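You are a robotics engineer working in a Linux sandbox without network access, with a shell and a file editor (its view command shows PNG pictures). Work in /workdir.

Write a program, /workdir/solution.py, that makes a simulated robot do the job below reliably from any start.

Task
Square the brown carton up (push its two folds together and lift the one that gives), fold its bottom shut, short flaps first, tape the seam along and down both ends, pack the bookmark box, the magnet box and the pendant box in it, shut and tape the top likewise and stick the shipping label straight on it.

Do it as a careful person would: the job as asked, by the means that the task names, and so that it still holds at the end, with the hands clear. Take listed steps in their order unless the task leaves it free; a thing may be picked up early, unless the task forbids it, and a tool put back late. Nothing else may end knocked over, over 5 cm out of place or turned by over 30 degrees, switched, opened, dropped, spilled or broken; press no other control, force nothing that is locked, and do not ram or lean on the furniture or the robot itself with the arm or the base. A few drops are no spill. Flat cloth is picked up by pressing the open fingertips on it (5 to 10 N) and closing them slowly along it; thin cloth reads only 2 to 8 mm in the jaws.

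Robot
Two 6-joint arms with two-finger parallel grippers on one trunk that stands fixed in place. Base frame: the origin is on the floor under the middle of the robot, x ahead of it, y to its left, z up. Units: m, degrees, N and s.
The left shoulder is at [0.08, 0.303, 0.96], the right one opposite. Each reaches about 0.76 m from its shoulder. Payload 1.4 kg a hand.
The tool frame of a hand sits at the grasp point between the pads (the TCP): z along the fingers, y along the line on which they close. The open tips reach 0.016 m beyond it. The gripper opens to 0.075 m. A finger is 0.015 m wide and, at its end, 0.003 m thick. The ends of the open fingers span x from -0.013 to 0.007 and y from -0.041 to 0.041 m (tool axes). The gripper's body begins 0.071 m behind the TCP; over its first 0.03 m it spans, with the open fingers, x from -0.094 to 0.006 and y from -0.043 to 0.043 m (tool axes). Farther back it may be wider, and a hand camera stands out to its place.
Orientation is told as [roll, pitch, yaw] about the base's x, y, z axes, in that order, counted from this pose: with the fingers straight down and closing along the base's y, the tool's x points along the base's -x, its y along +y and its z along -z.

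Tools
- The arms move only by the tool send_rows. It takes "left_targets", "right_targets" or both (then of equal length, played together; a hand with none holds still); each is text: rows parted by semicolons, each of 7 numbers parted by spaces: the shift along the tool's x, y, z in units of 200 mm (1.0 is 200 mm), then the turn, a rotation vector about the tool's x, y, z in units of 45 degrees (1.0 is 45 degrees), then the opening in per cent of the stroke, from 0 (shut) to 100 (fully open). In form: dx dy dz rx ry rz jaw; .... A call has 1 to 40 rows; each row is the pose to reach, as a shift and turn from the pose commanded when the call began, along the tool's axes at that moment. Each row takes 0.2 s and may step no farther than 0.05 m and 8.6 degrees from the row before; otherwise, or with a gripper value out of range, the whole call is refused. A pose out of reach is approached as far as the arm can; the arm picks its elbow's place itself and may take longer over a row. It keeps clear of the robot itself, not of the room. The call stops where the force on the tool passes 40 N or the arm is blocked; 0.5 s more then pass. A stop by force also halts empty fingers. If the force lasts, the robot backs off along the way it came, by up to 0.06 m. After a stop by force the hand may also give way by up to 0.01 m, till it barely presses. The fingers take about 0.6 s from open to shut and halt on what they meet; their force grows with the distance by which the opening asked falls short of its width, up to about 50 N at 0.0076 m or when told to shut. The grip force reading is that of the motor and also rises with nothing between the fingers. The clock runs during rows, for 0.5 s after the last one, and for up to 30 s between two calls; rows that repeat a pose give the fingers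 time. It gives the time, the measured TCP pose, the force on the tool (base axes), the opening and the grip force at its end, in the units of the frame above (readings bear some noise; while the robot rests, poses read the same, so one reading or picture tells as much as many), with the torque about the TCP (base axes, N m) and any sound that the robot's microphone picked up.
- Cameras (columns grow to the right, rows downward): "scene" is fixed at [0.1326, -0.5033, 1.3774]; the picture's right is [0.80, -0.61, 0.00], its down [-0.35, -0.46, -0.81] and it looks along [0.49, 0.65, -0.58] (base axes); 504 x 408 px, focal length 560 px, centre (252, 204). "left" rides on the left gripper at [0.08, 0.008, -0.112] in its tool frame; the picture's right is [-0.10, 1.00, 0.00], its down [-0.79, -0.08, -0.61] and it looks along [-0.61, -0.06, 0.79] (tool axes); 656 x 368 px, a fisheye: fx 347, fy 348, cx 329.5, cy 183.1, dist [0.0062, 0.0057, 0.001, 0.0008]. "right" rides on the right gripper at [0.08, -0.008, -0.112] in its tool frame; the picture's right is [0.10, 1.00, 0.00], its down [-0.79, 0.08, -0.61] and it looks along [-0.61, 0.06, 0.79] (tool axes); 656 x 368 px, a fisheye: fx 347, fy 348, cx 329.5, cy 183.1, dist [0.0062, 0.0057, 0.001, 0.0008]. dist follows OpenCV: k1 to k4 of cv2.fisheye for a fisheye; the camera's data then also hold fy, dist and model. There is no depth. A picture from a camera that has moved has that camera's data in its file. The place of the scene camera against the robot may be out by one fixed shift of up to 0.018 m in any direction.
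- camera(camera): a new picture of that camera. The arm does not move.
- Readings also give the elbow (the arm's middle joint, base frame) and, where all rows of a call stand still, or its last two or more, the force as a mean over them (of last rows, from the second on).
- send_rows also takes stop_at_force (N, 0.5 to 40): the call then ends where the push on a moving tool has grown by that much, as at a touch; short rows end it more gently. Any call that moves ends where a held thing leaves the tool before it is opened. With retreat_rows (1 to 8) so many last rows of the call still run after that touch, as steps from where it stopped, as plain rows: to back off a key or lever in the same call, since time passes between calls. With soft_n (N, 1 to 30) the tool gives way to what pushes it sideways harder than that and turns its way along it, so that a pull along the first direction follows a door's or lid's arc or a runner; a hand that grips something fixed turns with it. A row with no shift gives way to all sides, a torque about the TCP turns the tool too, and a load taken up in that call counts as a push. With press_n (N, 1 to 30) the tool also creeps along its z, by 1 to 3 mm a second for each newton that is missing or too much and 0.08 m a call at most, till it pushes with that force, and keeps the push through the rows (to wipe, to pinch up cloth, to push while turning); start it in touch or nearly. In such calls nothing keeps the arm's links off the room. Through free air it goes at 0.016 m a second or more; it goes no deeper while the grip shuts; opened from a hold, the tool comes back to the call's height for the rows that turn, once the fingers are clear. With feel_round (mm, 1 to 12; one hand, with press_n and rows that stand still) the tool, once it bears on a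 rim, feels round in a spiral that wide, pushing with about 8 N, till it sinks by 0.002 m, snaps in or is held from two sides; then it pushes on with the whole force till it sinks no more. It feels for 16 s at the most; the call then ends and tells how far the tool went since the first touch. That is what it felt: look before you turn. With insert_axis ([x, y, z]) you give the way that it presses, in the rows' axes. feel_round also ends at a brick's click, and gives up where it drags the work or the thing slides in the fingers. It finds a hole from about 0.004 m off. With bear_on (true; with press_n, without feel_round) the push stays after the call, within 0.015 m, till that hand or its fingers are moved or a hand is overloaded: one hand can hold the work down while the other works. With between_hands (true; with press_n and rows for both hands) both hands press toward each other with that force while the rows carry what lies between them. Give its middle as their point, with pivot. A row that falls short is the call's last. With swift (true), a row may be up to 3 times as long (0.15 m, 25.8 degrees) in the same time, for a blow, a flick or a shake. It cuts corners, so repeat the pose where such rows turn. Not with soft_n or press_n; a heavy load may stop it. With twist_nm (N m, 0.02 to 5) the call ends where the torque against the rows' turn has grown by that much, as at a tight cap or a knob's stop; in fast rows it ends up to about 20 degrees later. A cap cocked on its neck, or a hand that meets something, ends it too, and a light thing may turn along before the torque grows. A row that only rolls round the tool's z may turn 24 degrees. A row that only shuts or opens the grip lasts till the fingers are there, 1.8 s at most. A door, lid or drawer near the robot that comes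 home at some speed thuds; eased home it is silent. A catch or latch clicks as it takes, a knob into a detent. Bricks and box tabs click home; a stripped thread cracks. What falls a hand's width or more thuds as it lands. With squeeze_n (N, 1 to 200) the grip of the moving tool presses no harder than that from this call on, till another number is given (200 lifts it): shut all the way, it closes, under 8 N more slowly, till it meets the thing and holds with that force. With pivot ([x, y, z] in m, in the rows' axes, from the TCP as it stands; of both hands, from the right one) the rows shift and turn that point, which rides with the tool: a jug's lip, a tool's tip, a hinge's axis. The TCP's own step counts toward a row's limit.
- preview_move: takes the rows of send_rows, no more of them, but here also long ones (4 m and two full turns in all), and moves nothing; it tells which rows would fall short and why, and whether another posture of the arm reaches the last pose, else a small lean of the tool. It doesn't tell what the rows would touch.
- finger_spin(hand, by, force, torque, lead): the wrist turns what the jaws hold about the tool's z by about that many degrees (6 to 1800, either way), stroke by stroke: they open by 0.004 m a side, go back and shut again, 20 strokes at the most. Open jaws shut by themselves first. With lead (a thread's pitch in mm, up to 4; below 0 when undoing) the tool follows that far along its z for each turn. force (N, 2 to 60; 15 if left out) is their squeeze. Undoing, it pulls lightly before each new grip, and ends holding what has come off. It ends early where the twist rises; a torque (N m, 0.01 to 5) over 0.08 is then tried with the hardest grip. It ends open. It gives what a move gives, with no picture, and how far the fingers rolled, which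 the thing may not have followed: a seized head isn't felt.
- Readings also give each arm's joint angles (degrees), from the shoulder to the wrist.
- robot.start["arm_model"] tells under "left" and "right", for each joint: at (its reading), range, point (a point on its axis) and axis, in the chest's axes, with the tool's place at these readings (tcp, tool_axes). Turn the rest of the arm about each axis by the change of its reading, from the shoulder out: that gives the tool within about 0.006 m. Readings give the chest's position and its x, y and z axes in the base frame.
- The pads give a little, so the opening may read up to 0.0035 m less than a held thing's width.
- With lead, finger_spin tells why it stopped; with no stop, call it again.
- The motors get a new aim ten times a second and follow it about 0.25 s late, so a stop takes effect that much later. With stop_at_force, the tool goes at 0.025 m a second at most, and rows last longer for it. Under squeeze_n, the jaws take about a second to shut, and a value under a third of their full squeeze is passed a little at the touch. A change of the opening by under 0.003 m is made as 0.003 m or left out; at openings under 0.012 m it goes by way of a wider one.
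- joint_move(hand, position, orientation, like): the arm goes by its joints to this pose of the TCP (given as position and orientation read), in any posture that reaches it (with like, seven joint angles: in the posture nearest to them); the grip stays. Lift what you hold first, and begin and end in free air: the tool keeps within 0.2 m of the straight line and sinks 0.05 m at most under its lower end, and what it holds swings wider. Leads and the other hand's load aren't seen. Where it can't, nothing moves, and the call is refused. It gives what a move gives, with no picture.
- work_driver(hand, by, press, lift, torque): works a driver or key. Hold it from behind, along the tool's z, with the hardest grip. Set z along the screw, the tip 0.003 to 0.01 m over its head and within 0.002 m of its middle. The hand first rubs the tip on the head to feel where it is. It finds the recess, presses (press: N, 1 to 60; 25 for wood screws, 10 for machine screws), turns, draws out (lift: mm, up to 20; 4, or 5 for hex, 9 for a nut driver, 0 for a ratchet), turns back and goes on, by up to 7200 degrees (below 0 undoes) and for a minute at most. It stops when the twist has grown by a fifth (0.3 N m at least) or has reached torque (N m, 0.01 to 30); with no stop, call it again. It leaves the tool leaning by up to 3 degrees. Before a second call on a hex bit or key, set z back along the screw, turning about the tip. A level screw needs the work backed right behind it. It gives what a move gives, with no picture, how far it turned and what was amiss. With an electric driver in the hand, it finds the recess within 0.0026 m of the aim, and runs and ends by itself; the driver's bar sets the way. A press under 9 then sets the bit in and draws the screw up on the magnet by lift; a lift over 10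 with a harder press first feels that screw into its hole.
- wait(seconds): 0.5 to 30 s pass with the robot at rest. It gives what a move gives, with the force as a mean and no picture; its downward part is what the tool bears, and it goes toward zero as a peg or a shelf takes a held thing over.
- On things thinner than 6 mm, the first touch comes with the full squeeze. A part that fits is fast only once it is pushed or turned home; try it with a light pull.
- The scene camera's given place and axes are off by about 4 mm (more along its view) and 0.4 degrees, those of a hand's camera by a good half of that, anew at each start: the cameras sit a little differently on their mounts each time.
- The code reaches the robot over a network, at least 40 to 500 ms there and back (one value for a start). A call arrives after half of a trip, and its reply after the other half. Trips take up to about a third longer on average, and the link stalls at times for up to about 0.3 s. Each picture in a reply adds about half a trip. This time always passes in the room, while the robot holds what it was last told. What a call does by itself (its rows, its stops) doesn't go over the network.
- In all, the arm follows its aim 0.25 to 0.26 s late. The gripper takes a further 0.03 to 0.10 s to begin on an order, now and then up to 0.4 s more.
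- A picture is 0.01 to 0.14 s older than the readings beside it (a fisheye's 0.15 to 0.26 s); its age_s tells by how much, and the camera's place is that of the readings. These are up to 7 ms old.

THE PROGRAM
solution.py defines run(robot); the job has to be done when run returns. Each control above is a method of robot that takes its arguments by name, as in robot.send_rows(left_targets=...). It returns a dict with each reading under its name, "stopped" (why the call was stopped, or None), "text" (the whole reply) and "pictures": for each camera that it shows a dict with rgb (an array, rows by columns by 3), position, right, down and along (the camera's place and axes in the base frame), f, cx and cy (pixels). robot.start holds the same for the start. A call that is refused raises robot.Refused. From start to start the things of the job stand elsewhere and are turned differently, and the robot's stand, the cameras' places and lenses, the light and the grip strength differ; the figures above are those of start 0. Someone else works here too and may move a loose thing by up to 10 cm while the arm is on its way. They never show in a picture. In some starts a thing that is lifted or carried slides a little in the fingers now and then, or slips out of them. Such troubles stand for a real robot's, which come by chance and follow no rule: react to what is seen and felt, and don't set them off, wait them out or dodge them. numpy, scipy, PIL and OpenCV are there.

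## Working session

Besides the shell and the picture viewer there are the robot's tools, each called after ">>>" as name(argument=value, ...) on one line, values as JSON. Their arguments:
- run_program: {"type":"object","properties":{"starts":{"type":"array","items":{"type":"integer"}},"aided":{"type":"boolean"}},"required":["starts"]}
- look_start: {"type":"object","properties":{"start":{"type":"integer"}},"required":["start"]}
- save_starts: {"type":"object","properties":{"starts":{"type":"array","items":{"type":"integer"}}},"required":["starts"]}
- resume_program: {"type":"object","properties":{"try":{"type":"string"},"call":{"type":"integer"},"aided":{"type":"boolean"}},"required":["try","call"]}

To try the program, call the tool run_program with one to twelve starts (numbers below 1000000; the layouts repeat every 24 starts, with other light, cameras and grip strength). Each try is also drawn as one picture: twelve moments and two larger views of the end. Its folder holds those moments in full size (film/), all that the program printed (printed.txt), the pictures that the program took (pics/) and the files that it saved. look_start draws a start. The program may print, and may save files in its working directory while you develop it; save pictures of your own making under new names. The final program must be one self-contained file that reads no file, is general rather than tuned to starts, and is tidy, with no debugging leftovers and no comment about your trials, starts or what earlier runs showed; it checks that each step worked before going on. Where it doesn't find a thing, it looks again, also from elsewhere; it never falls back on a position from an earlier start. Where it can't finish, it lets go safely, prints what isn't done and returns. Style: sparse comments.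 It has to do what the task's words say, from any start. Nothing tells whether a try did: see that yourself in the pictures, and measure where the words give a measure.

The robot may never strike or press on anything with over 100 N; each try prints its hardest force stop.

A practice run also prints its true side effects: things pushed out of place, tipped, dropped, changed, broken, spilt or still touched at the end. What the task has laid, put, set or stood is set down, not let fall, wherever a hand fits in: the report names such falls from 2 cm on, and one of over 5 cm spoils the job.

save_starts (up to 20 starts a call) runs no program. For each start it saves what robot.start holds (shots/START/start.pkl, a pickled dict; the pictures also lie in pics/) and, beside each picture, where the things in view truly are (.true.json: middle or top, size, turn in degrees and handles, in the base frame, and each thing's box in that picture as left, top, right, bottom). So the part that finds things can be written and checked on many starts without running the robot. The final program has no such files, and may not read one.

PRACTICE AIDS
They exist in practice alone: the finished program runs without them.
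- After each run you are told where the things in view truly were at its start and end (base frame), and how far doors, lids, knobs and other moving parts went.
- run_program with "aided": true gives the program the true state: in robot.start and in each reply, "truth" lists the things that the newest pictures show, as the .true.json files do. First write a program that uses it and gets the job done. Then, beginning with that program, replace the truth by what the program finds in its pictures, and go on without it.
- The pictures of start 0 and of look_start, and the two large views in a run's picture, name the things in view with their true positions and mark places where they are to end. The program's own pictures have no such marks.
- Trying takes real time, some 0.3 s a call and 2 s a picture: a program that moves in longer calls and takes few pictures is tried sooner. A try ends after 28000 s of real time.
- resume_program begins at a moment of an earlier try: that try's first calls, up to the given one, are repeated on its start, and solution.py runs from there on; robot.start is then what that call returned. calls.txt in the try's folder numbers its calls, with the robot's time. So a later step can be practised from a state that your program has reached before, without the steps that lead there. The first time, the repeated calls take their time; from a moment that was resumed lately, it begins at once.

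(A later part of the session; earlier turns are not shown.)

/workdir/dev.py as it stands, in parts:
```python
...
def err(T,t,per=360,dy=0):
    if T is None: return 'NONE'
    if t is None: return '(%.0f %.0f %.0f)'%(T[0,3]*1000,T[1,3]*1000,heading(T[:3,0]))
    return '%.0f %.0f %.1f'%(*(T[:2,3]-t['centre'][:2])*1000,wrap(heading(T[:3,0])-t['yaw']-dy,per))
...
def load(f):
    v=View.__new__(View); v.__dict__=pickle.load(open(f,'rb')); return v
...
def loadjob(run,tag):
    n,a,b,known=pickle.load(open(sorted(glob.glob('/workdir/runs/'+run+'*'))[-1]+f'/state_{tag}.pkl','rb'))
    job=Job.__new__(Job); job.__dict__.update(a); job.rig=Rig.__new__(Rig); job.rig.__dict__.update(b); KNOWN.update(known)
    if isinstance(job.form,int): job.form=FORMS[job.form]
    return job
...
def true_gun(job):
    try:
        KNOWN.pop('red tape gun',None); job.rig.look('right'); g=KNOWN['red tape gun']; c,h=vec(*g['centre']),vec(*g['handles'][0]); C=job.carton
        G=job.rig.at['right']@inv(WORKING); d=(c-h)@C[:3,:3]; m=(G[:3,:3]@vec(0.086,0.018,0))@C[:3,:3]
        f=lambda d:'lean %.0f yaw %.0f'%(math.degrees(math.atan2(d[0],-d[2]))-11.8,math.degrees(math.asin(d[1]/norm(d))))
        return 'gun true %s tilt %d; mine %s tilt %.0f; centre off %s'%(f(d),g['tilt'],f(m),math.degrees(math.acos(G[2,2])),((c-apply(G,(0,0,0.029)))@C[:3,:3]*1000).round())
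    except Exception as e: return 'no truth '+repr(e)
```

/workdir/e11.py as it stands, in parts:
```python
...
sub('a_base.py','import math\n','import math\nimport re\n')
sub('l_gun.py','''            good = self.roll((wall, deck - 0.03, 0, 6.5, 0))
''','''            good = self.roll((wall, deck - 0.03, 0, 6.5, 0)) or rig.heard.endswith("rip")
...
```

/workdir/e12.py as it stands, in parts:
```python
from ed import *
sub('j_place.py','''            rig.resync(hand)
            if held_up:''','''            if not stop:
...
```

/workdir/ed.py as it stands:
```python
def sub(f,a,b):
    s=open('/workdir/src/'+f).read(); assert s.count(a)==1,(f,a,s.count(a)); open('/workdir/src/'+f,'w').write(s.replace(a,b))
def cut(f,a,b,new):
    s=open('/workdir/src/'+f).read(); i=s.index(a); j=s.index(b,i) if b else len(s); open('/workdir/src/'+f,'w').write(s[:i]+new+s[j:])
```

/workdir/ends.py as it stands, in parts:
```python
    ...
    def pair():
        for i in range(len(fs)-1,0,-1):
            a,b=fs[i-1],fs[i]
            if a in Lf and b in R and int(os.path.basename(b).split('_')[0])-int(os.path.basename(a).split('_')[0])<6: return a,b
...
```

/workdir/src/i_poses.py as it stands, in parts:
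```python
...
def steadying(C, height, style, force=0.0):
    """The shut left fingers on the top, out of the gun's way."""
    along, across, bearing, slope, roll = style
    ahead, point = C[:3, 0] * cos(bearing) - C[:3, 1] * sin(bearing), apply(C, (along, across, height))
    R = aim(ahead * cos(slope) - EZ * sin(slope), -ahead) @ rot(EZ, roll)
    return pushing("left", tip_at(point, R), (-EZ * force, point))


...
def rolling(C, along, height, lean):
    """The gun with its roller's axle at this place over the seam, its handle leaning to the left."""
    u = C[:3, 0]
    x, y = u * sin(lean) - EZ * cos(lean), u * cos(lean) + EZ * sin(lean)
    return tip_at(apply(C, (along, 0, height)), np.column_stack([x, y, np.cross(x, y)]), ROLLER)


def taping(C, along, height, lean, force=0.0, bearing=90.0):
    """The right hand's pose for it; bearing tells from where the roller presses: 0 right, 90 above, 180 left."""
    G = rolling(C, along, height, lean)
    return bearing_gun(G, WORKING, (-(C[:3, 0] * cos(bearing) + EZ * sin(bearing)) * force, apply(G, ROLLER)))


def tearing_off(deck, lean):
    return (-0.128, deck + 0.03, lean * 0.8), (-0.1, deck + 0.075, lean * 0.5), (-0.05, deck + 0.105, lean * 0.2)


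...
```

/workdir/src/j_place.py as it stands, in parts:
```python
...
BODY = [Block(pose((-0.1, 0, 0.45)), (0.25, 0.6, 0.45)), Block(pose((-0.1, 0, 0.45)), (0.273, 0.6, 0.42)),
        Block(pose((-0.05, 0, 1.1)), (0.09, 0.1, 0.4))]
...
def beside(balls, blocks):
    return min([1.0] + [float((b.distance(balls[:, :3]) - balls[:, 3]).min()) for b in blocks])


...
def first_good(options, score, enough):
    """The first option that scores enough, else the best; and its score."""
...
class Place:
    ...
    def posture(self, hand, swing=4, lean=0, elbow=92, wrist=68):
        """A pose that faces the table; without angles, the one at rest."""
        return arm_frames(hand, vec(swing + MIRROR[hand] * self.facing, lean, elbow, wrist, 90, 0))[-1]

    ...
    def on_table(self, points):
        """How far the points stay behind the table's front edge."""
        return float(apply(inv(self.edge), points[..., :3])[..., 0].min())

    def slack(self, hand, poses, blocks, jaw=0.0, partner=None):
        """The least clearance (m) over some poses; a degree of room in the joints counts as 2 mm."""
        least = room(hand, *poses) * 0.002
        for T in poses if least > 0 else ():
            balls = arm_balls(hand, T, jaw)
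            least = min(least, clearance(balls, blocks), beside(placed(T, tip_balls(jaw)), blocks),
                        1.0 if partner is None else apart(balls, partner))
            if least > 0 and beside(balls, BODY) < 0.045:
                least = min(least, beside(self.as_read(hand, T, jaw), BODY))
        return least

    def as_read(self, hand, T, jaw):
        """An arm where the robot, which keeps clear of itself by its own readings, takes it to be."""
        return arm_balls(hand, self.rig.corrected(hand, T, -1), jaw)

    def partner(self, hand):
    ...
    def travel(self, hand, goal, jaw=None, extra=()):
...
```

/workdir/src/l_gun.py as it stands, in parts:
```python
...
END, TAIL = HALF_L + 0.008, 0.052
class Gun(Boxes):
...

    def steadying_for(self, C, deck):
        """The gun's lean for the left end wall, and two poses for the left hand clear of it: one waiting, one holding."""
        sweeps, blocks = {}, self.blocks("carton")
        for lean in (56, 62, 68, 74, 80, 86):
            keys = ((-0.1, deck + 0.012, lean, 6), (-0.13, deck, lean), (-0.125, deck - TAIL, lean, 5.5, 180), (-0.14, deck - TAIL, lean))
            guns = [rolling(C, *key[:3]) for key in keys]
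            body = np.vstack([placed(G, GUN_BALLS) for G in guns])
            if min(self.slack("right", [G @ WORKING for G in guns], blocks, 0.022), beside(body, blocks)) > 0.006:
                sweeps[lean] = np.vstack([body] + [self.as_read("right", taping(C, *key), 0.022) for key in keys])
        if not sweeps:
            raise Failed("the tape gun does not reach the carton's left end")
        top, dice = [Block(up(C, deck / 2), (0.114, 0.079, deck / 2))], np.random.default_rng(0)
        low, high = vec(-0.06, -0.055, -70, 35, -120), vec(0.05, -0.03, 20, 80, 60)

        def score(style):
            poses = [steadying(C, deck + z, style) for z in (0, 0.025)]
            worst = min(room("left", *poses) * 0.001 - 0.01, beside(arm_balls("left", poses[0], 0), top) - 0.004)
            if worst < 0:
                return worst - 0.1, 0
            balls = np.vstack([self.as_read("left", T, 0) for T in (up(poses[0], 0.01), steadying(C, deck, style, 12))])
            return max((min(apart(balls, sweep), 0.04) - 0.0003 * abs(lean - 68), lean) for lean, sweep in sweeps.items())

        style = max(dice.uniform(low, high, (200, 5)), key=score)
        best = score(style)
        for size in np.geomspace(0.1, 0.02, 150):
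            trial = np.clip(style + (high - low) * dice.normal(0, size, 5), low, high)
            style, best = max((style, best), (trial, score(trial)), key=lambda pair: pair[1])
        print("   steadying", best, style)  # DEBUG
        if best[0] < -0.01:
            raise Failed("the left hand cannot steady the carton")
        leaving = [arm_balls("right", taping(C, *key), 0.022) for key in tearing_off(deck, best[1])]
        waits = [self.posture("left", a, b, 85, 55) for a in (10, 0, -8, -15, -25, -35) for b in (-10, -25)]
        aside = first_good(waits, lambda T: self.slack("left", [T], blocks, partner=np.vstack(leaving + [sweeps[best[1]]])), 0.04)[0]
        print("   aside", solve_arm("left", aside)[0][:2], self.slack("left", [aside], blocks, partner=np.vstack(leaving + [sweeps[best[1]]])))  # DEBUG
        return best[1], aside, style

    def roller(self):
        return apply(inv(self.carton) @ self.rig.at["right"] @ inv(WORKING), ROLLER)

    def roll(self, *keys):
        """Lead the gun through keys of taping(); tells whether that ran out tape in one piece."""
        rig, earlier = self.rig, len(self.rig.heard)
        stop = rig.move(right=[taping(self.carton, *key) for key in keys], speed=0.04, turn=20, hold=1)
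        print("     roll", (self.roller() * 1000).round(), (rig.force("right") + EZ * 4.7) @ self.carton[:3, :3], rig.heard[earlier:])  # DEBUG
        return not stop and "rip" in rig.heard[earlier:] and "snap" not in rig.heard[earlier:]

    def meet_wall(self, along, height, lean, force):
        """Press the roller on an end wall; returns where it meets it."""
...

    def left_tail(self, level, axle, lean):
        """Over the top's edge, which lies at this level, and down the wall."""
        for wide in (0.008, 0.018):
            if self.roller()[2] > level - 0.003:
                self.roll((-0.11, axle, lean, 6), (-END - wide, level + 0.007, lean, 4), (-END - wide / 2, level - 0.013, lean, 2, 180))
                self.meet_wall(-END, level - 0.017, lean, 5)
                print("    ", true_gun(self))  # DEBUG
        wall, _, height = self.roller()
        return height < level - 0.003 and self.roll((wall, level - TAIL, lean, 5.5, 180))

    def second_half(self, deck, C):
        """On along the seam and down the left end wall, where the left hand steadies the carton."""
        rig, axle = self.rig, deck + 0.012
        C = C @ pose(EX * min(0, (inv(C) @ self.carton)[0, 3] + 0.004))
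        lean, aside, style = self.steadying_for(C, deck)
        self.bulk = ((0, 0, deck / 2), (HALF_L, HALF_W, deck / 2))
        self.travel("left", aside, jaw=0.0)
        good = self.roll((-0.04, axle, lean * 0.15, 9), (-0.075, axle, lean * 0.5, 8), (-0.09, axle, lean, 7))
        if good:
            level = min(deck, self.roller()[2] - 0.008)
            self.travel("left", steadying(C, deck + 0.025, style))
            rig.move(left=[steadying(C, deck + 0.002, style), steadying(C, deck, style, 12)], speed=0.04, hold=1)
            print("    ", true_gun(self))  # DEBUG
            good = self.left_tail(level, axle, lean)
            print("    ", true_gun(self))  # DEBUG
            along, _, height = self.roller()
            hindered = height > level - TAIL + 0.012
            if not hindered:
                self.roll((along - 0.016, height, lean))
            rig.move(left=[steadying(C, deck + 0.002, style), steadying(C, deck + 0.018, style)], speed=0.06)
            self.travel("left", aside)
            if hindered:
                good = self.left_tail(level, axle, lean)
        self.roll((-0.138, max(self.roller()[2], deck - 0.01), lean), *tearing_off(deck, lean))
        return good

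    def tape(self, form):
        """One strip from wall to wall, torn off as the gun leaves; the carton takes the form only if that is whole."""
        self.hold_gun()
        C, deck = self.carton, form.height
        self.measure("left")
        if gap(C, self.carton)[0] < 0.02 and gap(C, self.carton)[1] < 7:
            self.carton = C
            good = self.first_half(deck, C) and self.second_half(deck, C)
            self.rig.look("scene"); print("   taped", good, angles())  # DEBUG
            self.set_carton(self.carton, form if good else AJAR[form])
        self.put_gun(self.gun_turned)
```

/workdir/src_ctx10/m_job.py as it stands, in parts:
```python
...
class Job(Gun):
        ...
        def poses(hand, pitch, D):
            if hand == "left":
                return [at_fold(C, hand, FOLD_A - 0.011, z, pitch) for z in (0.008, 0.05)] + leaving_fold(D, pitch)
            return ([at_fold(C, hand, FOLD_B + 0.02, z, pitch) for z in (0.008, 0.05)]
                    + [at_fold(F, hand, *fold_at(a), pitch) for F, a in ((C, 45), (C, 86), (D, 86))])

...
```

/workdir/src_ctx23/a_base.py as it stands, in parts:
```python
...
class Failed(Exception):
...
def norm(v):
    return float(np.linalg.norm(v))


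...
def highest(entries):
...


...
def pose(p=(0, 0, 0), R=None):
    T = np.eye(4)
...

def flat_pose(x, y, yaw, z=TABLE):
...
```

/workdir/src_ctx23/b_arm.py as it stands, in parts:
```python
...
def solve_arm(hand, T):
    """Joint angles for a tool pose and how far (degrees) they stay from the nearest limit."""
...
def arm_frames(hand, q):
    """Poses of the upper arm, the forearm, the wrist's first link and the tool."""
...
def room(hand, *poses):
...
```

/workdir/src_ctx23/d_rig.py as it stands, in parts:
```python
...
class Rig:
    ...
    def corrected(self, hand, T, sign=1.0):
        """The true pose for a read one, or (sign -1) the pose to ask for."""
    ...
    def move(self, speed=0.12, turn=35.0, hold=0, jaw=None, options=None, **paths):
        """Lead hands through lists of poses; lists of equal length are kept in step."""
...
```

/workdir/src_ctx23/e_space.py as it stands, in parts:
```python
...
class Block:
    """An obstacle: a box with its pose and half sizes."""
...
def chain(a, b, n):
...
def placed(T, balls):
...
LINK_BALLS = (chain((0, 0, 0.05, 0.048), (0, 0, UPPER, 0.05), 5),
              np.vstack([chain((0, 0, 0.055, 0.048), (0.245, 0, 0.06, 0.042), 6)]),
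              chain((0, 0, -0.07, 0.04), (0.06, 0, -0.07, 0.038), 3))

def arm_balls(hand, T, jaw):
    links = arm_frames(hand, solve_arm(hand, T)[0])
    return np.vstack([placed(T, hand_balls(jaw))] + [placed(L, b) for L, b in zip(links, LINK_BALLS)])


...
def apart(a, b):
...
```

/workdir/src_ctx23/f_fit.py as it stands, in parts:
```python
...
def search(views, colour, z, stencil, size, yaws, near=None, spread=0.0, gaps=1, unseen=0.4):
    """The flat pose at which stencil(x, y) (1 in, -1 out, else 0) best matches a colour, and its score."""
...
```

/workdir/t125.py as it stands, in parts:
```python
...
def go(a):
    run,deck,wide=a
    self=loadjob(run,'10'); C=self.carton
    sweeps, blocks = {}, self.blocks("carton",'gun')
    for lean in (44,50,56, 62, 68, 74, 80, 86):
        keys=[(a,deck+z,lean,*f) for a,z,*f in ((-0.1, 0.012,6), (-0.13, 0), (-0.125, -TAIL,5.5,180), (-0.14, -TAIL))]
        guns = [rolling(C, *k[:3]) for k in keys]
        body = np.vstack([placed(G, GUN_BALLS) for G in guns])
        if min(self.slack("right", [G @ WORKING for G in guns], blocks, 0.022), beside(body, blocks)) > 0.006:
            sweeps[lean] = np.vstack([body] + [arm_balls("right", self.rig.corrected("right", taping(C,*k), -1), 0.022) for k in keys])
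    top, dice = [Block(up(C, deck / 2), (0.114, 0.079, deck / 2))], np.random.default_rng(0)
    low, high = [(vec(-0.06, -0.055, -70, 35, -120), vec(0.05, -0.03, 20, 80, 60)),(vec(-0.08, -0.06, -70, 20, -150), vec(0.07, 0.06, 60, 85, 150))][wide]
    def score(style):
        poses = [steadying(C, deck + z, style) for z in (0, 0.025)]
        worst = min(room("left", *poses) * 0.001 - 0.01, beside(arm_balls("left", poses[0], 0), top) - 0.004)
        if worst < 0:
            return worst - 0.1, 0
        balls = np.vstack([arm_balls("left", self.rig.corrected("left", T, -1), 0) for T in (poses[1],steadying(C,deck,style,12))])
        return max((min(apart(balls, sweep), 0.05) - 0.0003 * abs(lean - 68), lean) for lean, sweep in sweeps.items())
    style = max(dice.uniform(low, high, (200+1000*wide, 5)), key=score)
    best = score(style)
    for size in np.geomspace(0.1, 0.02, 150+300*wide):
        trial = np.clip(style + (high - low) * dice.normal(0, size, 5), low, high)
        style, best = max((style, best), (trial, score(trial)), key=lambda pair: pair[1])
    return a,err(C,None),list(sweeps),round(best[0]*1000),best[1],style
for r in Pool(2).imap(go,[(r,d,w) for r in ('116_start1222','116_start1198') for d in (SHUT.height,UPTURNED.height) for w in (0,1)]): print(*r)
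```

```bash
cd /workdir && cat > t127.py <<'E'
from dev import *
import re
D=pickle.load(open('runs/120_start1008/prev.pkl','rb'))
D=[(P,t) for P,t in D if 'right hand' not in t and ('every' in t or 'other arm' in t and float(re.search(r'short by (\S+) m',t)[1])<0.07)]
ok=np.array(['every' in t for P,t in D]); print(len(D),ok.sum())
F={h:np.array([arm_frames(h,solve_arm(h,P[h])[0]) for P,t in D]) for h in HANDS}
def model(x):
    x=x/1000
    up_=chain((x[0],0,0.05,0.048+x[1]),(x[2],0,UPPER,0.05+x[3]),7)
    fo=chain((x[4],0,0.055+x[5],0.048+x[6]),(0.245,0,0.06+x[7],0.042+x[8]),8)
    ex=np.array([(0.07+x[9],0,0.04+x[10],0.04+x[11])])
    wr=chain((x[12],0,-0.07+x[13],0.04+x[14]),(0.06+x[15],0,-0.07+x[16],0.038+x[17]),3)
    cam=chain((0,0,-0.135,0.008),(0.08,0,-0.112+x[18],0.018+x[19]),4)
    return up_,np.vstack([fo,ex]),wr,cam
def dist(x):
    B=model(x); r=np.concatenate([b[:,3] for b in B])
    p={h:np.concatenate([np.einsum('nij,kj->nki',F[h][:,i,:3,:3],b[:,:3])+F[h][:,i,None,:3,3] for i,b in enumerate(B)],1) for h in HANDS}
    return (np.linalg.norm(p['left'][:,:,None]-p['right'][:,None],axis=-1)-r[:,None]-r).min((1,2))*1000
s=np.where(ok,1,-1)
def res(x): return np.r_[np.maximum(0,1-s*dist(x)),0.12*x]
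for seed in range(4):
    r=least_squares(res,np.random.default_rng(seed).normal(0,6,20)+np.eye(20)[11]*12,loss='soft_l1',f_scale=3,max_nfev=40); d=dist(r.x)
    print(round(r.cost),(s*d<0).sum(),np.sort(d[ok])[:4].round(),np.sort(d[~ok])[-8:].round()); print('  ',r.x.round())
d=dist(np.zeros(20)); print('old',(s*d<0).sum())
E
time python3 t127.py
```

```text
524 352
143 32 [-5. -4. -4. -3.] [1. 1. 1. 2. 3. 3. 4. 9.]
   [  9.   9. -13.   1.  10.   9. -19.  13.   6. -41.  30.  19.  -0.  -0.  -0.   1.   2.  11.   1.  -6.]
144 32 [-5. -5. -4. -2.] [1. 1. 2. 2. 3. 3. 3. 9.]
   [  9.   9. -14.   2.  12.  10. -18.  11.   5. -41.  30.  19.  -0.  -0.   1.  -3.   2.  13.   1.  -6.]
314 52 [-11.  -7.  -6.  -5.] [ 3.  3.  4.  4.  4.  4.  8. 11.]
   [ 13.  14. -27.  16.  26.  32.  -5. -21. -12. -51.  23.  23.  -0.  -0.   0.  11.   4.   1.   4.  -7.]
141 31 [-5. -4. -4. -2.] [ 1.  1.  2.  2.  3.  3.  3. 10.]
   [  9.   9. -13.   1.  -4.   7. -21.  13.   8. -40.  30.  19.  -0.   0.  -0.  -2.   2.  12.   1.  -6.]
old 155
real	0m27.091s
user	0m22.634s
sys	0m4.448s
```

```bash
cd /workdir && python3 - <<'E'
from ed import *
sub('e_space.py','''

def arm_balls(hand, T, jaw):''','''# The room that the robot keeps free round them when the arms cross.
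GUARD_BALLS = (chain((0.009, 0, 0.05, 0.057), (-0.013, 0, UPPER, 0.051), 7),
               np.vstack([chain((0, 0, 0.062, 0.028), (0.245, 0, 0.073, 0.049), 8), (0.03, 0, 0.07, 0.059)]),
               chain((0, 0, -0.07, 0.04), (0.06, 0, -0.068, 0.05), 3))


def arm_balls(hand, T, jaw, shapes=LINK_BALLS):''')
sub('e_space.py','zip(links, LINK_BALLS)','zip(links, shapes)')
sub('j_place.py','''    def as_read(self, hand, T, jaw):''','''    def as_read(self, hand, T, jaw, shapes=GUARD_BALLS):''')
sub('j_place.py','''self.rig.corrected(hand, T, -1), jaw)
''','''self.rig.corrected(hand, T, -1), jaw, shapes)
''')
sub('j_place.py','self.as_read(hand, T, jaw), BODY','self.as_read(hand, T, jaw, LINK_BALLS), BODY')
s=open('t125.py').read()
s=s.replace('arm_balls("right", self.rig.corrected("right", taping(C,*k), -1), 0.022)','self.as_read("right",taping(C,*k),0.022)').replace('arm_balls("left", self.rig.corrected("left", T, -1), 0) for T in (poses[1]','self.as_read("left",T,0) for T in (up(poses[0],0.01)')
s=s.replace('(-0.1, 0.012,6)','(-0.09, 0.012,7)').replace("('116_start1222','116_start1198')","('119_start1270','119_start1294','119_start1318')")
open('t125.py','w').write(s)
E
sed -n 38,52p src/e_space.py; time python3 t125.py
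```

```text
def placed(T, balls):
    return np.column_stack([apply(T, balls[:, :3]), balls[:, 3]])


LINK_BALLS = (chain((0, 0, 0.05, 0.048), (0, 0, UPPER, 0.05), 5),
              np.vstack([chain((0, 0, 0.055, 0.048), (0.245, 0, 0.06, 0.042), 6)]),
              chain((0, 0, -0.07, 0.04), (0.06, 0, -0.07, 0.038), 3))
# The room that the robot keeps free round them when the arms cross.
GUARD_BALLS = (chain((0.009, 0, 0.05, 0.057), (-0.013, 0, UPPER, 0.051), 7),
               np.vstack([chain((0, 0, 0.062, 0.028), (0.245, 0, 0.073, 0.049), 8), (0.03, 0, 0.07, 0.059)]),
               chain((0, 0, -0.07, 0.04), (0.06, 0, -0.068, 0.05), 3))


('119_start1270', 0.106, 0) (436 -228 -93) [44, 50, 56, 62, 68, 74, 80] -3 80 [ -0.042  -0.05  -20.7    53.018 -30.533]
('119_start1270', 0.106, 1) (436 -228 -93) [44, 50, 56, 62, 68, 74, 80] -6 68 [ -0.011  -0.045 -13.693  44.242 -18.8  ]
('119_start1270', 0.179, 0) (436 -228 -93) [44, 50, 56, 62, 68, 74, 80] -2 74 [ -0.056  -0.043 -39.591  55.725  -7.406]
('119_start1270', 0.179, 1) (436 -228 -93) [44, 50, 56, 62, 68, 74, 80] 3 74 [-0.056 -0.06  -9.833 54.753 15.556]
('119_start1294', 0.106, 0) (445 -228 -90) [44, 50, 56, 62, 68, 74, 80] -4 80 [ -0.021  -0.05  -17.815  46.735 -29.751]
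('119_start1294', 0.106, 1) (445 -228 -90) [44, 50, 56, 62, 68, 74, 80] -4 68 [ -0.018  -0.057 -12.843  46.754 -24.48 ]
('119_start1294', 0.179, 0) (445 -228 -90) [44, 50, 56, 62, 68, 74, 80] 0 74 [ -0.025  -0.046 -22.769  47.262  -0.656]
('119_start1294', 0.179, 1) (445 -228 -90) [44, 50, 56, 62, 68, 74, 80] 2 80 [ -0.008  -0.055 -13.111  44.114 -24.736]
('119_start1318', 0.106, 0) (435 -221 -91) [44, 50, 56, 62, 68, 74, 80] -2 80 [ -0.036  -0.038 -22.673  53.84  -24.7  ]
('119_start1318', 0.106, 1) (435 -221 -91) [44, 50, 56, 62, 68, 74, 80] -1 68 [ -0.032  -0.049 -19.681  51.257 -25.658]
('119_start1318', 0.179, 0) (435 -221 -91) [44, 50, 56, 62, 68, 74, 80] 5 74 [ -0.025  -0.038 -31.601  50.103 -22.032]
('119_start1318', 0.179, 1) (435 -221 -91) [44, 50, 56, 62, 68, 74, 80] 8 74 [ -0.027  -0.06  -19.055  50.584 -26.113]
real	0m31.544s
user	0m53.317s
sys	0m6.675s
```

```bash
cd /workdir && python3 - <<'E'
s=open('t125.py').read()
s=s.replace("run,deck,wide=a","run,deck,wide,c=a").replace("C=self.carton","C=flat_pose(*c)")
s=s.replace("return a,err(C,None),list(sweeps)","body=placed(C,np.array([(x, y, 0.02, 0.001) for x in np.linspace(-HALF_L, HALF_L, 7) for y in np.linspace(-HALF_W, HALF_W, 5)])); return err(C,None),round(self.wall,3),'rim %.0f fix %.0f'%(self.on_table(body)*1000,beside(body,blocks)*1000),max(sweeps)")
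s=s[:s.index('for r in Pool')]+'''
def safe(a):
    try: return go(a)
    except ValueError: return a[3],'none'
for r in Pool(2).imap(safe,[('119_start1270',SHUT.height,0,c) for c in ((0.44,-0.228,-89),(0.44,-0.228,-81),(0.44,-0.228,-97),(0.44,-0.228,-105),(0.47,-0.228,-89),(0.41,-0.228,-89),(0.44,-0.2,-89),(0.46,-0.2,-89),(0.46,-0.2,-81),(0.48,-0.18,-81),(0.42,-0.2,-97),(0.44,-0.18,-89))]): print(*r)
'''
open('t128.py','w').write(s)
E
time python3 t128.py
```

```text
(440 -228 -89) 0.477 rim -7 fix 34 86 -2 80 [ -0.039  -0.05  -20.934  52.229 -25.516]
(440 -228 -81) 0.477 rim -9 fix 32 62 -8 62 [ -0.029  -0.041 -25.074  52.52  -11.585]
(440 -228 -97) 0.477 rim -3 fix 45 62 -8 62 [ -0.034  -0.051 -23.254  52.138 -21.732]
(440 -228 -105) 0.477 rim 5 fix 62 50 -32 50 [ -0.06   -0.046 -23.558  61.464  18.91 ]
(470 -228 -89) 0.477 rim 14 fix 13 74 -2 68 [ -0.025  -0.053 -18.554  46.555 -19.278]
(410 -228 -89) 0.477 rim -29 fix 61 68 -5 68 [ -0.01   -0.051 -14.951  45.3   -29.294]
(440 -200 -89) 0.477 rim -27 fix 54 74 4 74 [ -0.02   -0.054 -18.193  53.683 -29.922]
(460 -200 -89) 0.477 rim -12 fix 40 62 -2 62 [ -0.044  -0.044 -36.009  57.492  -3.861]
(460 -200 -81) 0.477 rim -14 fix 39 68 4 68 [ -0.036  -0.038 -35.223  52.577  -8.279]
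(480 -180 -81) 0.477 rim -14 fix 40 74 11 74 [ -0.026  -0.052 -27.535  53.554 -15.671]
(420 -200 -97) 0.477 rim -36 fix 74 62 -5 62 [ -0.016  -0.051 -15.452  52.262 -22.023]
(440 -180 -89) 0.477 rim -41 fix 68 62 0 62 [ -0.048  -0.047 -40.384  60.62   -2.577]
real	0m13.976s
user	0m23.724s
sys	0m3.103s
```

```bash
cd /workdir && cat > t129.py <<'E'
from dev import *
from multiprocessing import Pool
def go(a):
    run,deck,split,first=a
    self=loadjob(run,'10'); C=self.carton
    sweeps, blocks = [{},{}], self.blocks("carton",'gun')
    def rd(*k):
        b=self.as_read(*k); b[4:8,3]-=(0,0.002,0.004,0.006); return b
    for lean in (56, 62, 68, 74, 80, 86):
      for i,K in enumerate((((first, 0.012,7), (-0.13, 0)),((-0.125, -TAIL,5.5,180), (-0.14, -TAIL)))):
        keys=[(a,deck+z,lean,*f) for a,z,*f in K]
        guns = [rolling(C, *k[:3]) for k in keys]
        body = np.vstack([placed(G, GUN_BALLS) for G in guns])
        if min(self.slack("right", [G @ WORKING for G in guns], blocks, 0.022), beside(body, blocks)) > 0.006:
            sweeps[i][lean] = np.vstack([body] + [rd("right",taping(C,*k),0.022) for k in keys])
    top, dice = [Block(up(C, deck / 2), (0.114, 0.079, deck / 2))], np.random.default_rng(0)
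    low, high = vec(-0.06, -0.055, -70, 35, -120), vec(0.05, -0.03, 20, 80, 60)
    def table(style):
        balls = np.vstack([rd("left",T,0) for T in (steadying(C,deck+0.01,style),steadying(C,deck,style,12))])
        return [{l:apart(balls,s) for l,s in S.items()} for S in sweeps]
    def score(style):
        poses = [steadying(C, deck + z, style) for z in (0, 0.025)]
        worst = min(room("left", *poses) * 0.001 - 0.01, beside(arm_balls("left", poses[0], 0), top) - 0.004)
        if worst < 0:
            return worst - 0.1
        A,B=table(style)
        return min(max(A.values()),max(B.values())) if split else max(min(A[l],B[l]) for l in A if l in B)
    style = max(dice.uniform(low, high, (200, 5)), key=score)
    best = score(style)
    for size in np.geomspace(0.1, 0.01, 500):
        trial = np.clip(style + (high - low) * dice.normal(0, size, 5), low, high)
        style, best = max((style, best), (trial, score(trial)), key=lambda pair: pair[1])
    return a,round(best*1000),style,[' '.join('%d:%.0f'%(l,v*1000) for l,v in t.items()) for t in table(style)],solve_arm('left',steadying(C,deck,style))[0].round()
for r in Pool(2).imap(go,[(r,d,s,f) for r in ('119_start1270','119_start1294') for d in (SHUT.height,) for s in (0,1) for f in (-0.09,-0.102)]): print(*r)
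E
time python3 t129.py
```

```text
('119_start1270', 0.106, 0, -0.09) 2 [ -0.044  -0.054 -17.996  50.871 -27.565] ['56:-34 62:-15 68:-7 74:-3 80:2 86:-0', '56:-3 62:4 68:-0 74:-2 80:2'] [51. 49. 70. 25. 75.  9.]
('119_start1270', 0.106, 0, -0.102) 5 [ -0.059  -0.055 -17.259  57.533 -28.468] ['56:-23 62:-11 68:-5 74:0 80:5 86:4', '56:-6 62:1 68:4 74:3 80:10'] [51. 52. 62. 37. 77.  7.]
('119_start1270', 0.106, 1, -0.09) 2 [ -0.029  -0.033 -31.133  51.854  -6.504] ['56:-31 62:-8 68:2 74:-9 80:-16 86:-17', '56:2 62:-10 68:-17 74:-17 80:-9'] [54. 53. 61. 28. 85.  1.]
('119_start1270', 0.106, 1, -0.102) 8 [ -0.027  -0.051 -23.826  52.508 -28.54 ] ['56:-27 62:-3 68:8 74:-3 80:-9 86:-11', '56:8 62:-3 68:-11 74:-11 80:-4'] [53. 52. 63. 28. 80. 16.]
('119_start1294', 0.106, 0, -0.09) 2 [ -0.044  -0.052 -19.359  53.501 -26.118] ['56:-30 62:-12 68:-5 74:-1 80:2 86:2', '56:-3 62:6 68:1 74:-1 80:5'] [51. 52. 63. 30. 78. 10.]
('119_start1294', 0.106, 0, -0.102) 5 [ -0.049  -0.052 -20.741  54.671 -31.142] ['56:-27 62:-9 68:-3 74:1 80:5 86:4', '56:-7 62:4 68:4 74:2 80:8'] [51. 52. 63. 31. 79. 16.]
('119_start1294', 0.106, 1, -0.09) 4 [ -0.031  -0.036 -36.957  51.951 -15.814] ['56:-33 62:-11 68:4 74:-7 80:-14 86:-16', '56:4 62:-8 68:-16 74:-17 80:-9'] [54. 53. 61. 28. 90. 16.]
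('119_start1294', 0.106, 1, -0.102) 9 [ -0.018  -0.054 -20.07   48.057 -21.926] ['56:-33 62:-10 68:9 74:-2 80:-9 86:-11', '56:10 62:-2 68:-10 74:-13 80:-7'] [53. 52. 65. 22. 79.  9.]
real	0m25.798s
user	0m45.274s
sys	0m5.041s
```

```bash
cd /workdir && python3 - <<'E'
from ed import *
cut('l_gun.py','    def steadying_for(','    def roller(','''    def steadying_for(self, C, deck):
        """The gun's leans at the top and foot of the left tail, and two poses for the left hand: one waiting, one holding."""
        sweeps, blocks = {}, self.blocks("carton")
        for lean, last in ((82, 82), (78, 82), (74, 74), (74, 62), (68, 68), (68, 58), (62, 56), (56, 56)):
            keys = ((-0.097, deck + 0.012, lean, 7), (-0.13, deck, lean), (-0.125, deck - TAIL, last, 5.5, 180), (-0.14, deck - TAIL, last))
            guns = [rolling(C, *key[:3]) for key in keys]
            body = np.vstack([placed(G, GUN_BALLS) for G in guns])
            if min(self.slack("right", [G @ WORKING for G in guns], blocks, 0.022), beside(body, blocks)) > 0.006:
                sweeps[lean, last] = np.vstack([body] + [self.as_read("right", taping(C, *key), 0.022) for key in keys])
        if not sweeps:
            raise Failed("the tape gun does not reach the carton's left end")
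        top, dice = [Block(up(C, deck / 2), (0.114, 0.079, deck / 2))], np.random.default_rng(int(self.rig.last["t"]))
        low, high = vec(-0.05, -0.055, -70, 35, -120), vec(0.05, -0.03, 20, 80, 60)

        def score(style):
            poses = [steadying(C, deck + z, style) for z in (0, 0.025)]
            worst = min(room("left", *poses) * 0.001 - 0.01, beside(arm_balls("left", poses[0], 0), top) - 0.004)
            if worst < 0:
                return worst - 0.1, None, style
            balls = np.vstack([self.as_read("left", T, 0) for T in (up(poses[0], 0.01), steadying(C, deck, style, 12))])
            return highest((min(apart(balls, sweep), 0.03) + 0.0001 * leans[1], leans, style) for leans, sweep in sweeps.items())

        def polish(best):
            for size in np.geomspace(0.12, 0.015, 150):
                best = highest([best, score(np.clip(best[2] + (high - low) * dice.normal(0, size, 5), low, high))])
            return best

        tries = (polish(highest(map(score, dice.uniform(low, high, (120, 5))))) for _ in range(4))
        value, leans, style = first_good(tries, lambda best: best[0], 0.02)[0]
        print("   steadying", (value, leans[0]), leans[1], style)  # DEBUG
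        if value < -0.005:
            raise Failed("the left hand cannot steady the carton")
        passing = np.vstack([sweeps[leans]] + [arm_balls("right", taping(C, *key), 0.022) for key in tearing_off(deck, leans[0])])
        waits = [self.posture("left", a, b, 85, 55) for a in (10, 0, -8, -15, -25, -35) for b in (-10, -25)]
        return leans, first_good(waits, lambda T: self.slack("left", [T], blocks, partner=passing), 0.035)[0], style

''')
cut('l_gun.py','    def left_tail(','    def tape(','''    def second_half(self, deck, C):
        """On along the seam and down the left end wall, where the left hand steadies the carton."""
        rig, axle = self.rig, deck + 0.012
        C = C @ pose(EX * min(0, (inv(C) @ self.carton)[0, 3] + 0.004))
        (lean, last), aside, style = self.steadying_for(C, deck)
        self.bulk = ((0, 0, deck / 2), (HALF_L, HALF_W, deck / 2))
        self.travel("left", aside, jaw=0.0)
        good = self.roll((-0.04, axle, lean * 0.15, 9), (-0.075, axle, lean * 0.5, 8), (-0.094, axle, lean, 7))
        if good:
            level = min(deck, self.roller()[2] - 0.008)
            self.travel("left", steadying(C, deck + 0.025, style))
            rig.move(left=[steadying(C, deck + 0.002, style), steadying(C, deck, style, 12)], speed=0.04, hold=1)
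            print("    ", true_gun(self))  # DEBUG
            for wide in (0.008, 0.018):
                self.roll((-0.11, axle, lean, 6), (-END - wide, level + 0.007, lean, 4), (-END - wide / 2, level - 0.013, lean, 2, 180))
                wall = self.meet_wall(-END, level - 0.017, (3 * lean + last) / 4, 5)
                if self.roller()[2] < level - 0.003:
                    break
            good = self.roller()[2] < level - 0.003 and self.roll((wall, level - TAIL, last, 5.5, 180))
            self.roll((wall - 0.016, self.roller()[2], last))
            rig.move(left=[steadying(C, deck + 0.002, style), steadying(C, deck + 0.018, style)], speed=0.06)
            self.travel("left", aside)
        self.roll((-0.138, max(self.roller()[2], deck - 0.01), lean), *tearing_off(deck, lean))
        return good

''')
E
cat > t130.py <<'E'
from dev import *
from multiprocessing import Pool
def go(a):
    j=loadjob(a[0],a[1]); j.gun=None; t=time.time()
    import io,contextlib; b=io.StringIO()
    with contextlib.redirect_stdout(b): r=j.steadying_for(j.carton,j.form.height)
    return a,err(j.carton,None),b.getvalue().strip(),solve_arm('left',r[1])[0][:2].round(),round(time.time()-t)
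for r in Pool(2).imap(go,[('119_start%d'%s,t) for s in (1270,1294,1318,1342,1097,1086) for t in ('4','10')]): print(*r)
E
python3 t130.py;  grep -l "steadying ([0-9.]*, \(56\|62\))" runs/*/log.txt | head; for r in 107 109 111 115; do python3 tp.py $r | grep " \(56\|62\|68\|74\)/" | cut -c1-220; done
```

```text
('119_start1270', '4') (432 -224 -88) steadying (0.019721144583177662, 74) 62 [ -0.049  -0.052 -39.154  51.911 -10.529] [ 37. -25.] 9
('119_start1270', '10') (436 -228 -93) steadying (0.010189570452936364, 68) 58 [ -0.038  -0.055 -25.738  56.789 -30.51 ] [ 55. -25.] 8
('119_start1294', '4') (428 -230 -92) steadying (0.018194209620084712, 74) 62 [ -0.039  -0.042 -37.808  50.857 -12.93 ] [ 55. -25.] 9
('119_start1294', '10') (445 -228 -90) steadying (0.011282789403362027, 78) 82 [ -0.048  -0.046 -24.945  54.755 -23.119] [ 55. -25.] 9
('119_start1318', '4') (441 -231 -88) steadying (0.019594823908263868, 74) 62 [ -0.048  -0.051 -41.972  51.259  -9.295] [ 55. -25.] 9
('119_start1318', '10') (435 -221 -91) steadying (0.013158087471640333, 68) 58 [ -0.014  -0.051 -18.947  49.334 -28.579] [ 55. -25.] 8
('119_start1342', '4') (428 -226 -92) steadying (0.01972217051490702, 74) 62 [ -0.032  -0.049 -32.459  50.714 -20.349] [ 55. -25.] 9
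('119_start1342', '10') (443 -228 -91) steadying (0.010974823919065204, 68) 58 [ -0.013  -0.043 -25.135  47.376 -27.54 ] [ 55. -25.] 10
('119_start1097', '4') (423 -136 -89) steadying (0.033796162853637346, 82) 82 [ -0.013  -0.034 -39.258  53.516 -20.217] [ 10. -25.] 3
('119_start1097', '10') (433 -127 -92) steadying (0.0382, 82) 82 [ -0.025  -0.046 -30.217  67.451 -33.412] [ 10. -10.] 3
('119_start1086', '4') (477 -151 -92) steadying (0.0382, 82) 82 [ -0.038  -0.048 -32.627  58.214 -40.462] [ 10. -25.] 3
('119_start1086', '10') (476 -148 -90) steadying (0.03577249845169493, 82) 82 [ -0.03   -0.055  -9.608  57.126 -47.844] [ 10. -10.] 3
runs/107_start102/log.txt
1009 74/43 False 134 1 56|119 2 58 r|118 2 78 r|90 -1 120 rr|17 2 118 rr|-85 -1 118 rrrr|-127 2 89 r|-123 2 83 r|-123 2 54 rsnapr|-136 -0 53|-52 3 211 snap
102/ 56/10 False 135 1 130|118 1 131 r|115 1 150 r|93 -2 193 rr|18 2 191 rr|-82 -0 190 rrrrr|-104 -2 190 r|-85 -9 191 r|-70 8 191 r|-52 10 190|-127 -1 162|-124 1 154|-123 2 123|-136 -1 121|-52 1 284 snap
102/ 56/9 True 135 0 129|119 2 131 r|118 0 152 r|93 -3 191 rr|20 -1 189 rr|-83 -0 190 rrrrr|!lA|-124 -0 161 r|-121 0 157 r|-122 1 125 r|-134 -0 124|-51 3 285 snap
102/ 62/30 False 133 2 57|114 3 59 r|114 3 59|113 2 77 r|92 -5 116 rr|21 -2 114 rr|-87 0 115 rrrrr|-123 -1 93 r|-121 0 85 r|-120 1 53 rsnapr|-134 1 52|-52 2 213 snap
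1029 74/37 True 130 0 53|120 1 54|118 0 75|130 -0 53|119 1 54|117 -0 74|131 -2 51|119 0 52|117 -0 73|130 0 54|118 0 54 r|117 1 75 r|90 -8 111 r|21 -4 110 rrr|-92 2 112 rrrrr|-121 -3 94|-117 -1 89 r|-116 1 88|-115 1 55 r|
1030 68/8 False 133 -0 127|115 1 129|114 1 128|113 1 146 r|118 -10 177 r|99 -1 190 r|19 1 189 rr|-86 -0 192 rrr|!rA|-90 -0 193|!rA|-90 -0 193|-72 -6 191 r|-51 -9 191|!rA|-86 -6 191 r|!rA|-86 -6 191|-71 -5 189 r|-55 -6 18
1030 68/7 False 131 -3 129|113 -3 128|110 -1 130|106 -3 149 r|115 -13 178 r|99 -3 190 r|17 -3 189 rr|-86 -6 192 rrrr|-120 -7 171 r|-105 -12 172|-91 -12 169|-80 -8 169|-62 -14 139|-96 -1 139|!rA|-127 -1 208
```

```bash
cd /workdir && cat go.sh && cat cap.txt && wc -l src/* && (time python3 dry.py 22 5 2>&1 | tail -30)
```

```text
#!/bin/bash
# go.sh [rundir tag [upto]]
cd /workdir
if [ -z "$1" ]; then A=""; else R=$(basename $(ls -d runs/$1_* | head -1)); [ -n "$4" ] && R=$1_start$4; A=",('$R','$2'),${3:-99}"; python3 -c "
import sys; sys.path.insert(0,'/workdir')
from dev import *
print('$R call',pickle.load(open('/workdir/runs/$R/state_$2.pkl','rb'))[0])"; fi
cat > solution.py <<E
import sys; sys.path.insert(0,'/workdir')
from dev import *
def run(robot):
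    devrun(robot$A)
E
42
   119 src/a_base.py
    89 src/b_arm.py
    84 src/c_cam.py
   150 src/d_rig.py
   118 src/e_space.py
   138 src/f_fit.py
   304 src/g_things.py
    97 src/h_calib.py
   235 src/i_poses.py
   278 src/j_place.py
   256 src/k_boxes.py
   319 src/l_gun.py
   649 src/m_job.py
  2836 total
22 cpu 65 sim 911 calls 359 ok D (429 -304 -105) slid 113 25  (-1, -12, 30, -8) 0.010886380498915108 [0. 0. 0.]
     4 odd: making ro:NOVIEW flat carton left .. shutting :OUT OF REACH left [52. 53. 28. 56. 80. 44.]
 5 cpu 44 sim 875 calls 353 ok D (459 -128 -99) slid 58 14  (-1, 0, 30, 0) 0.047793962578948954 [0. 0. 0.]
real	1m5.277s
user	1m45.026s
sys	0m4.049s
```

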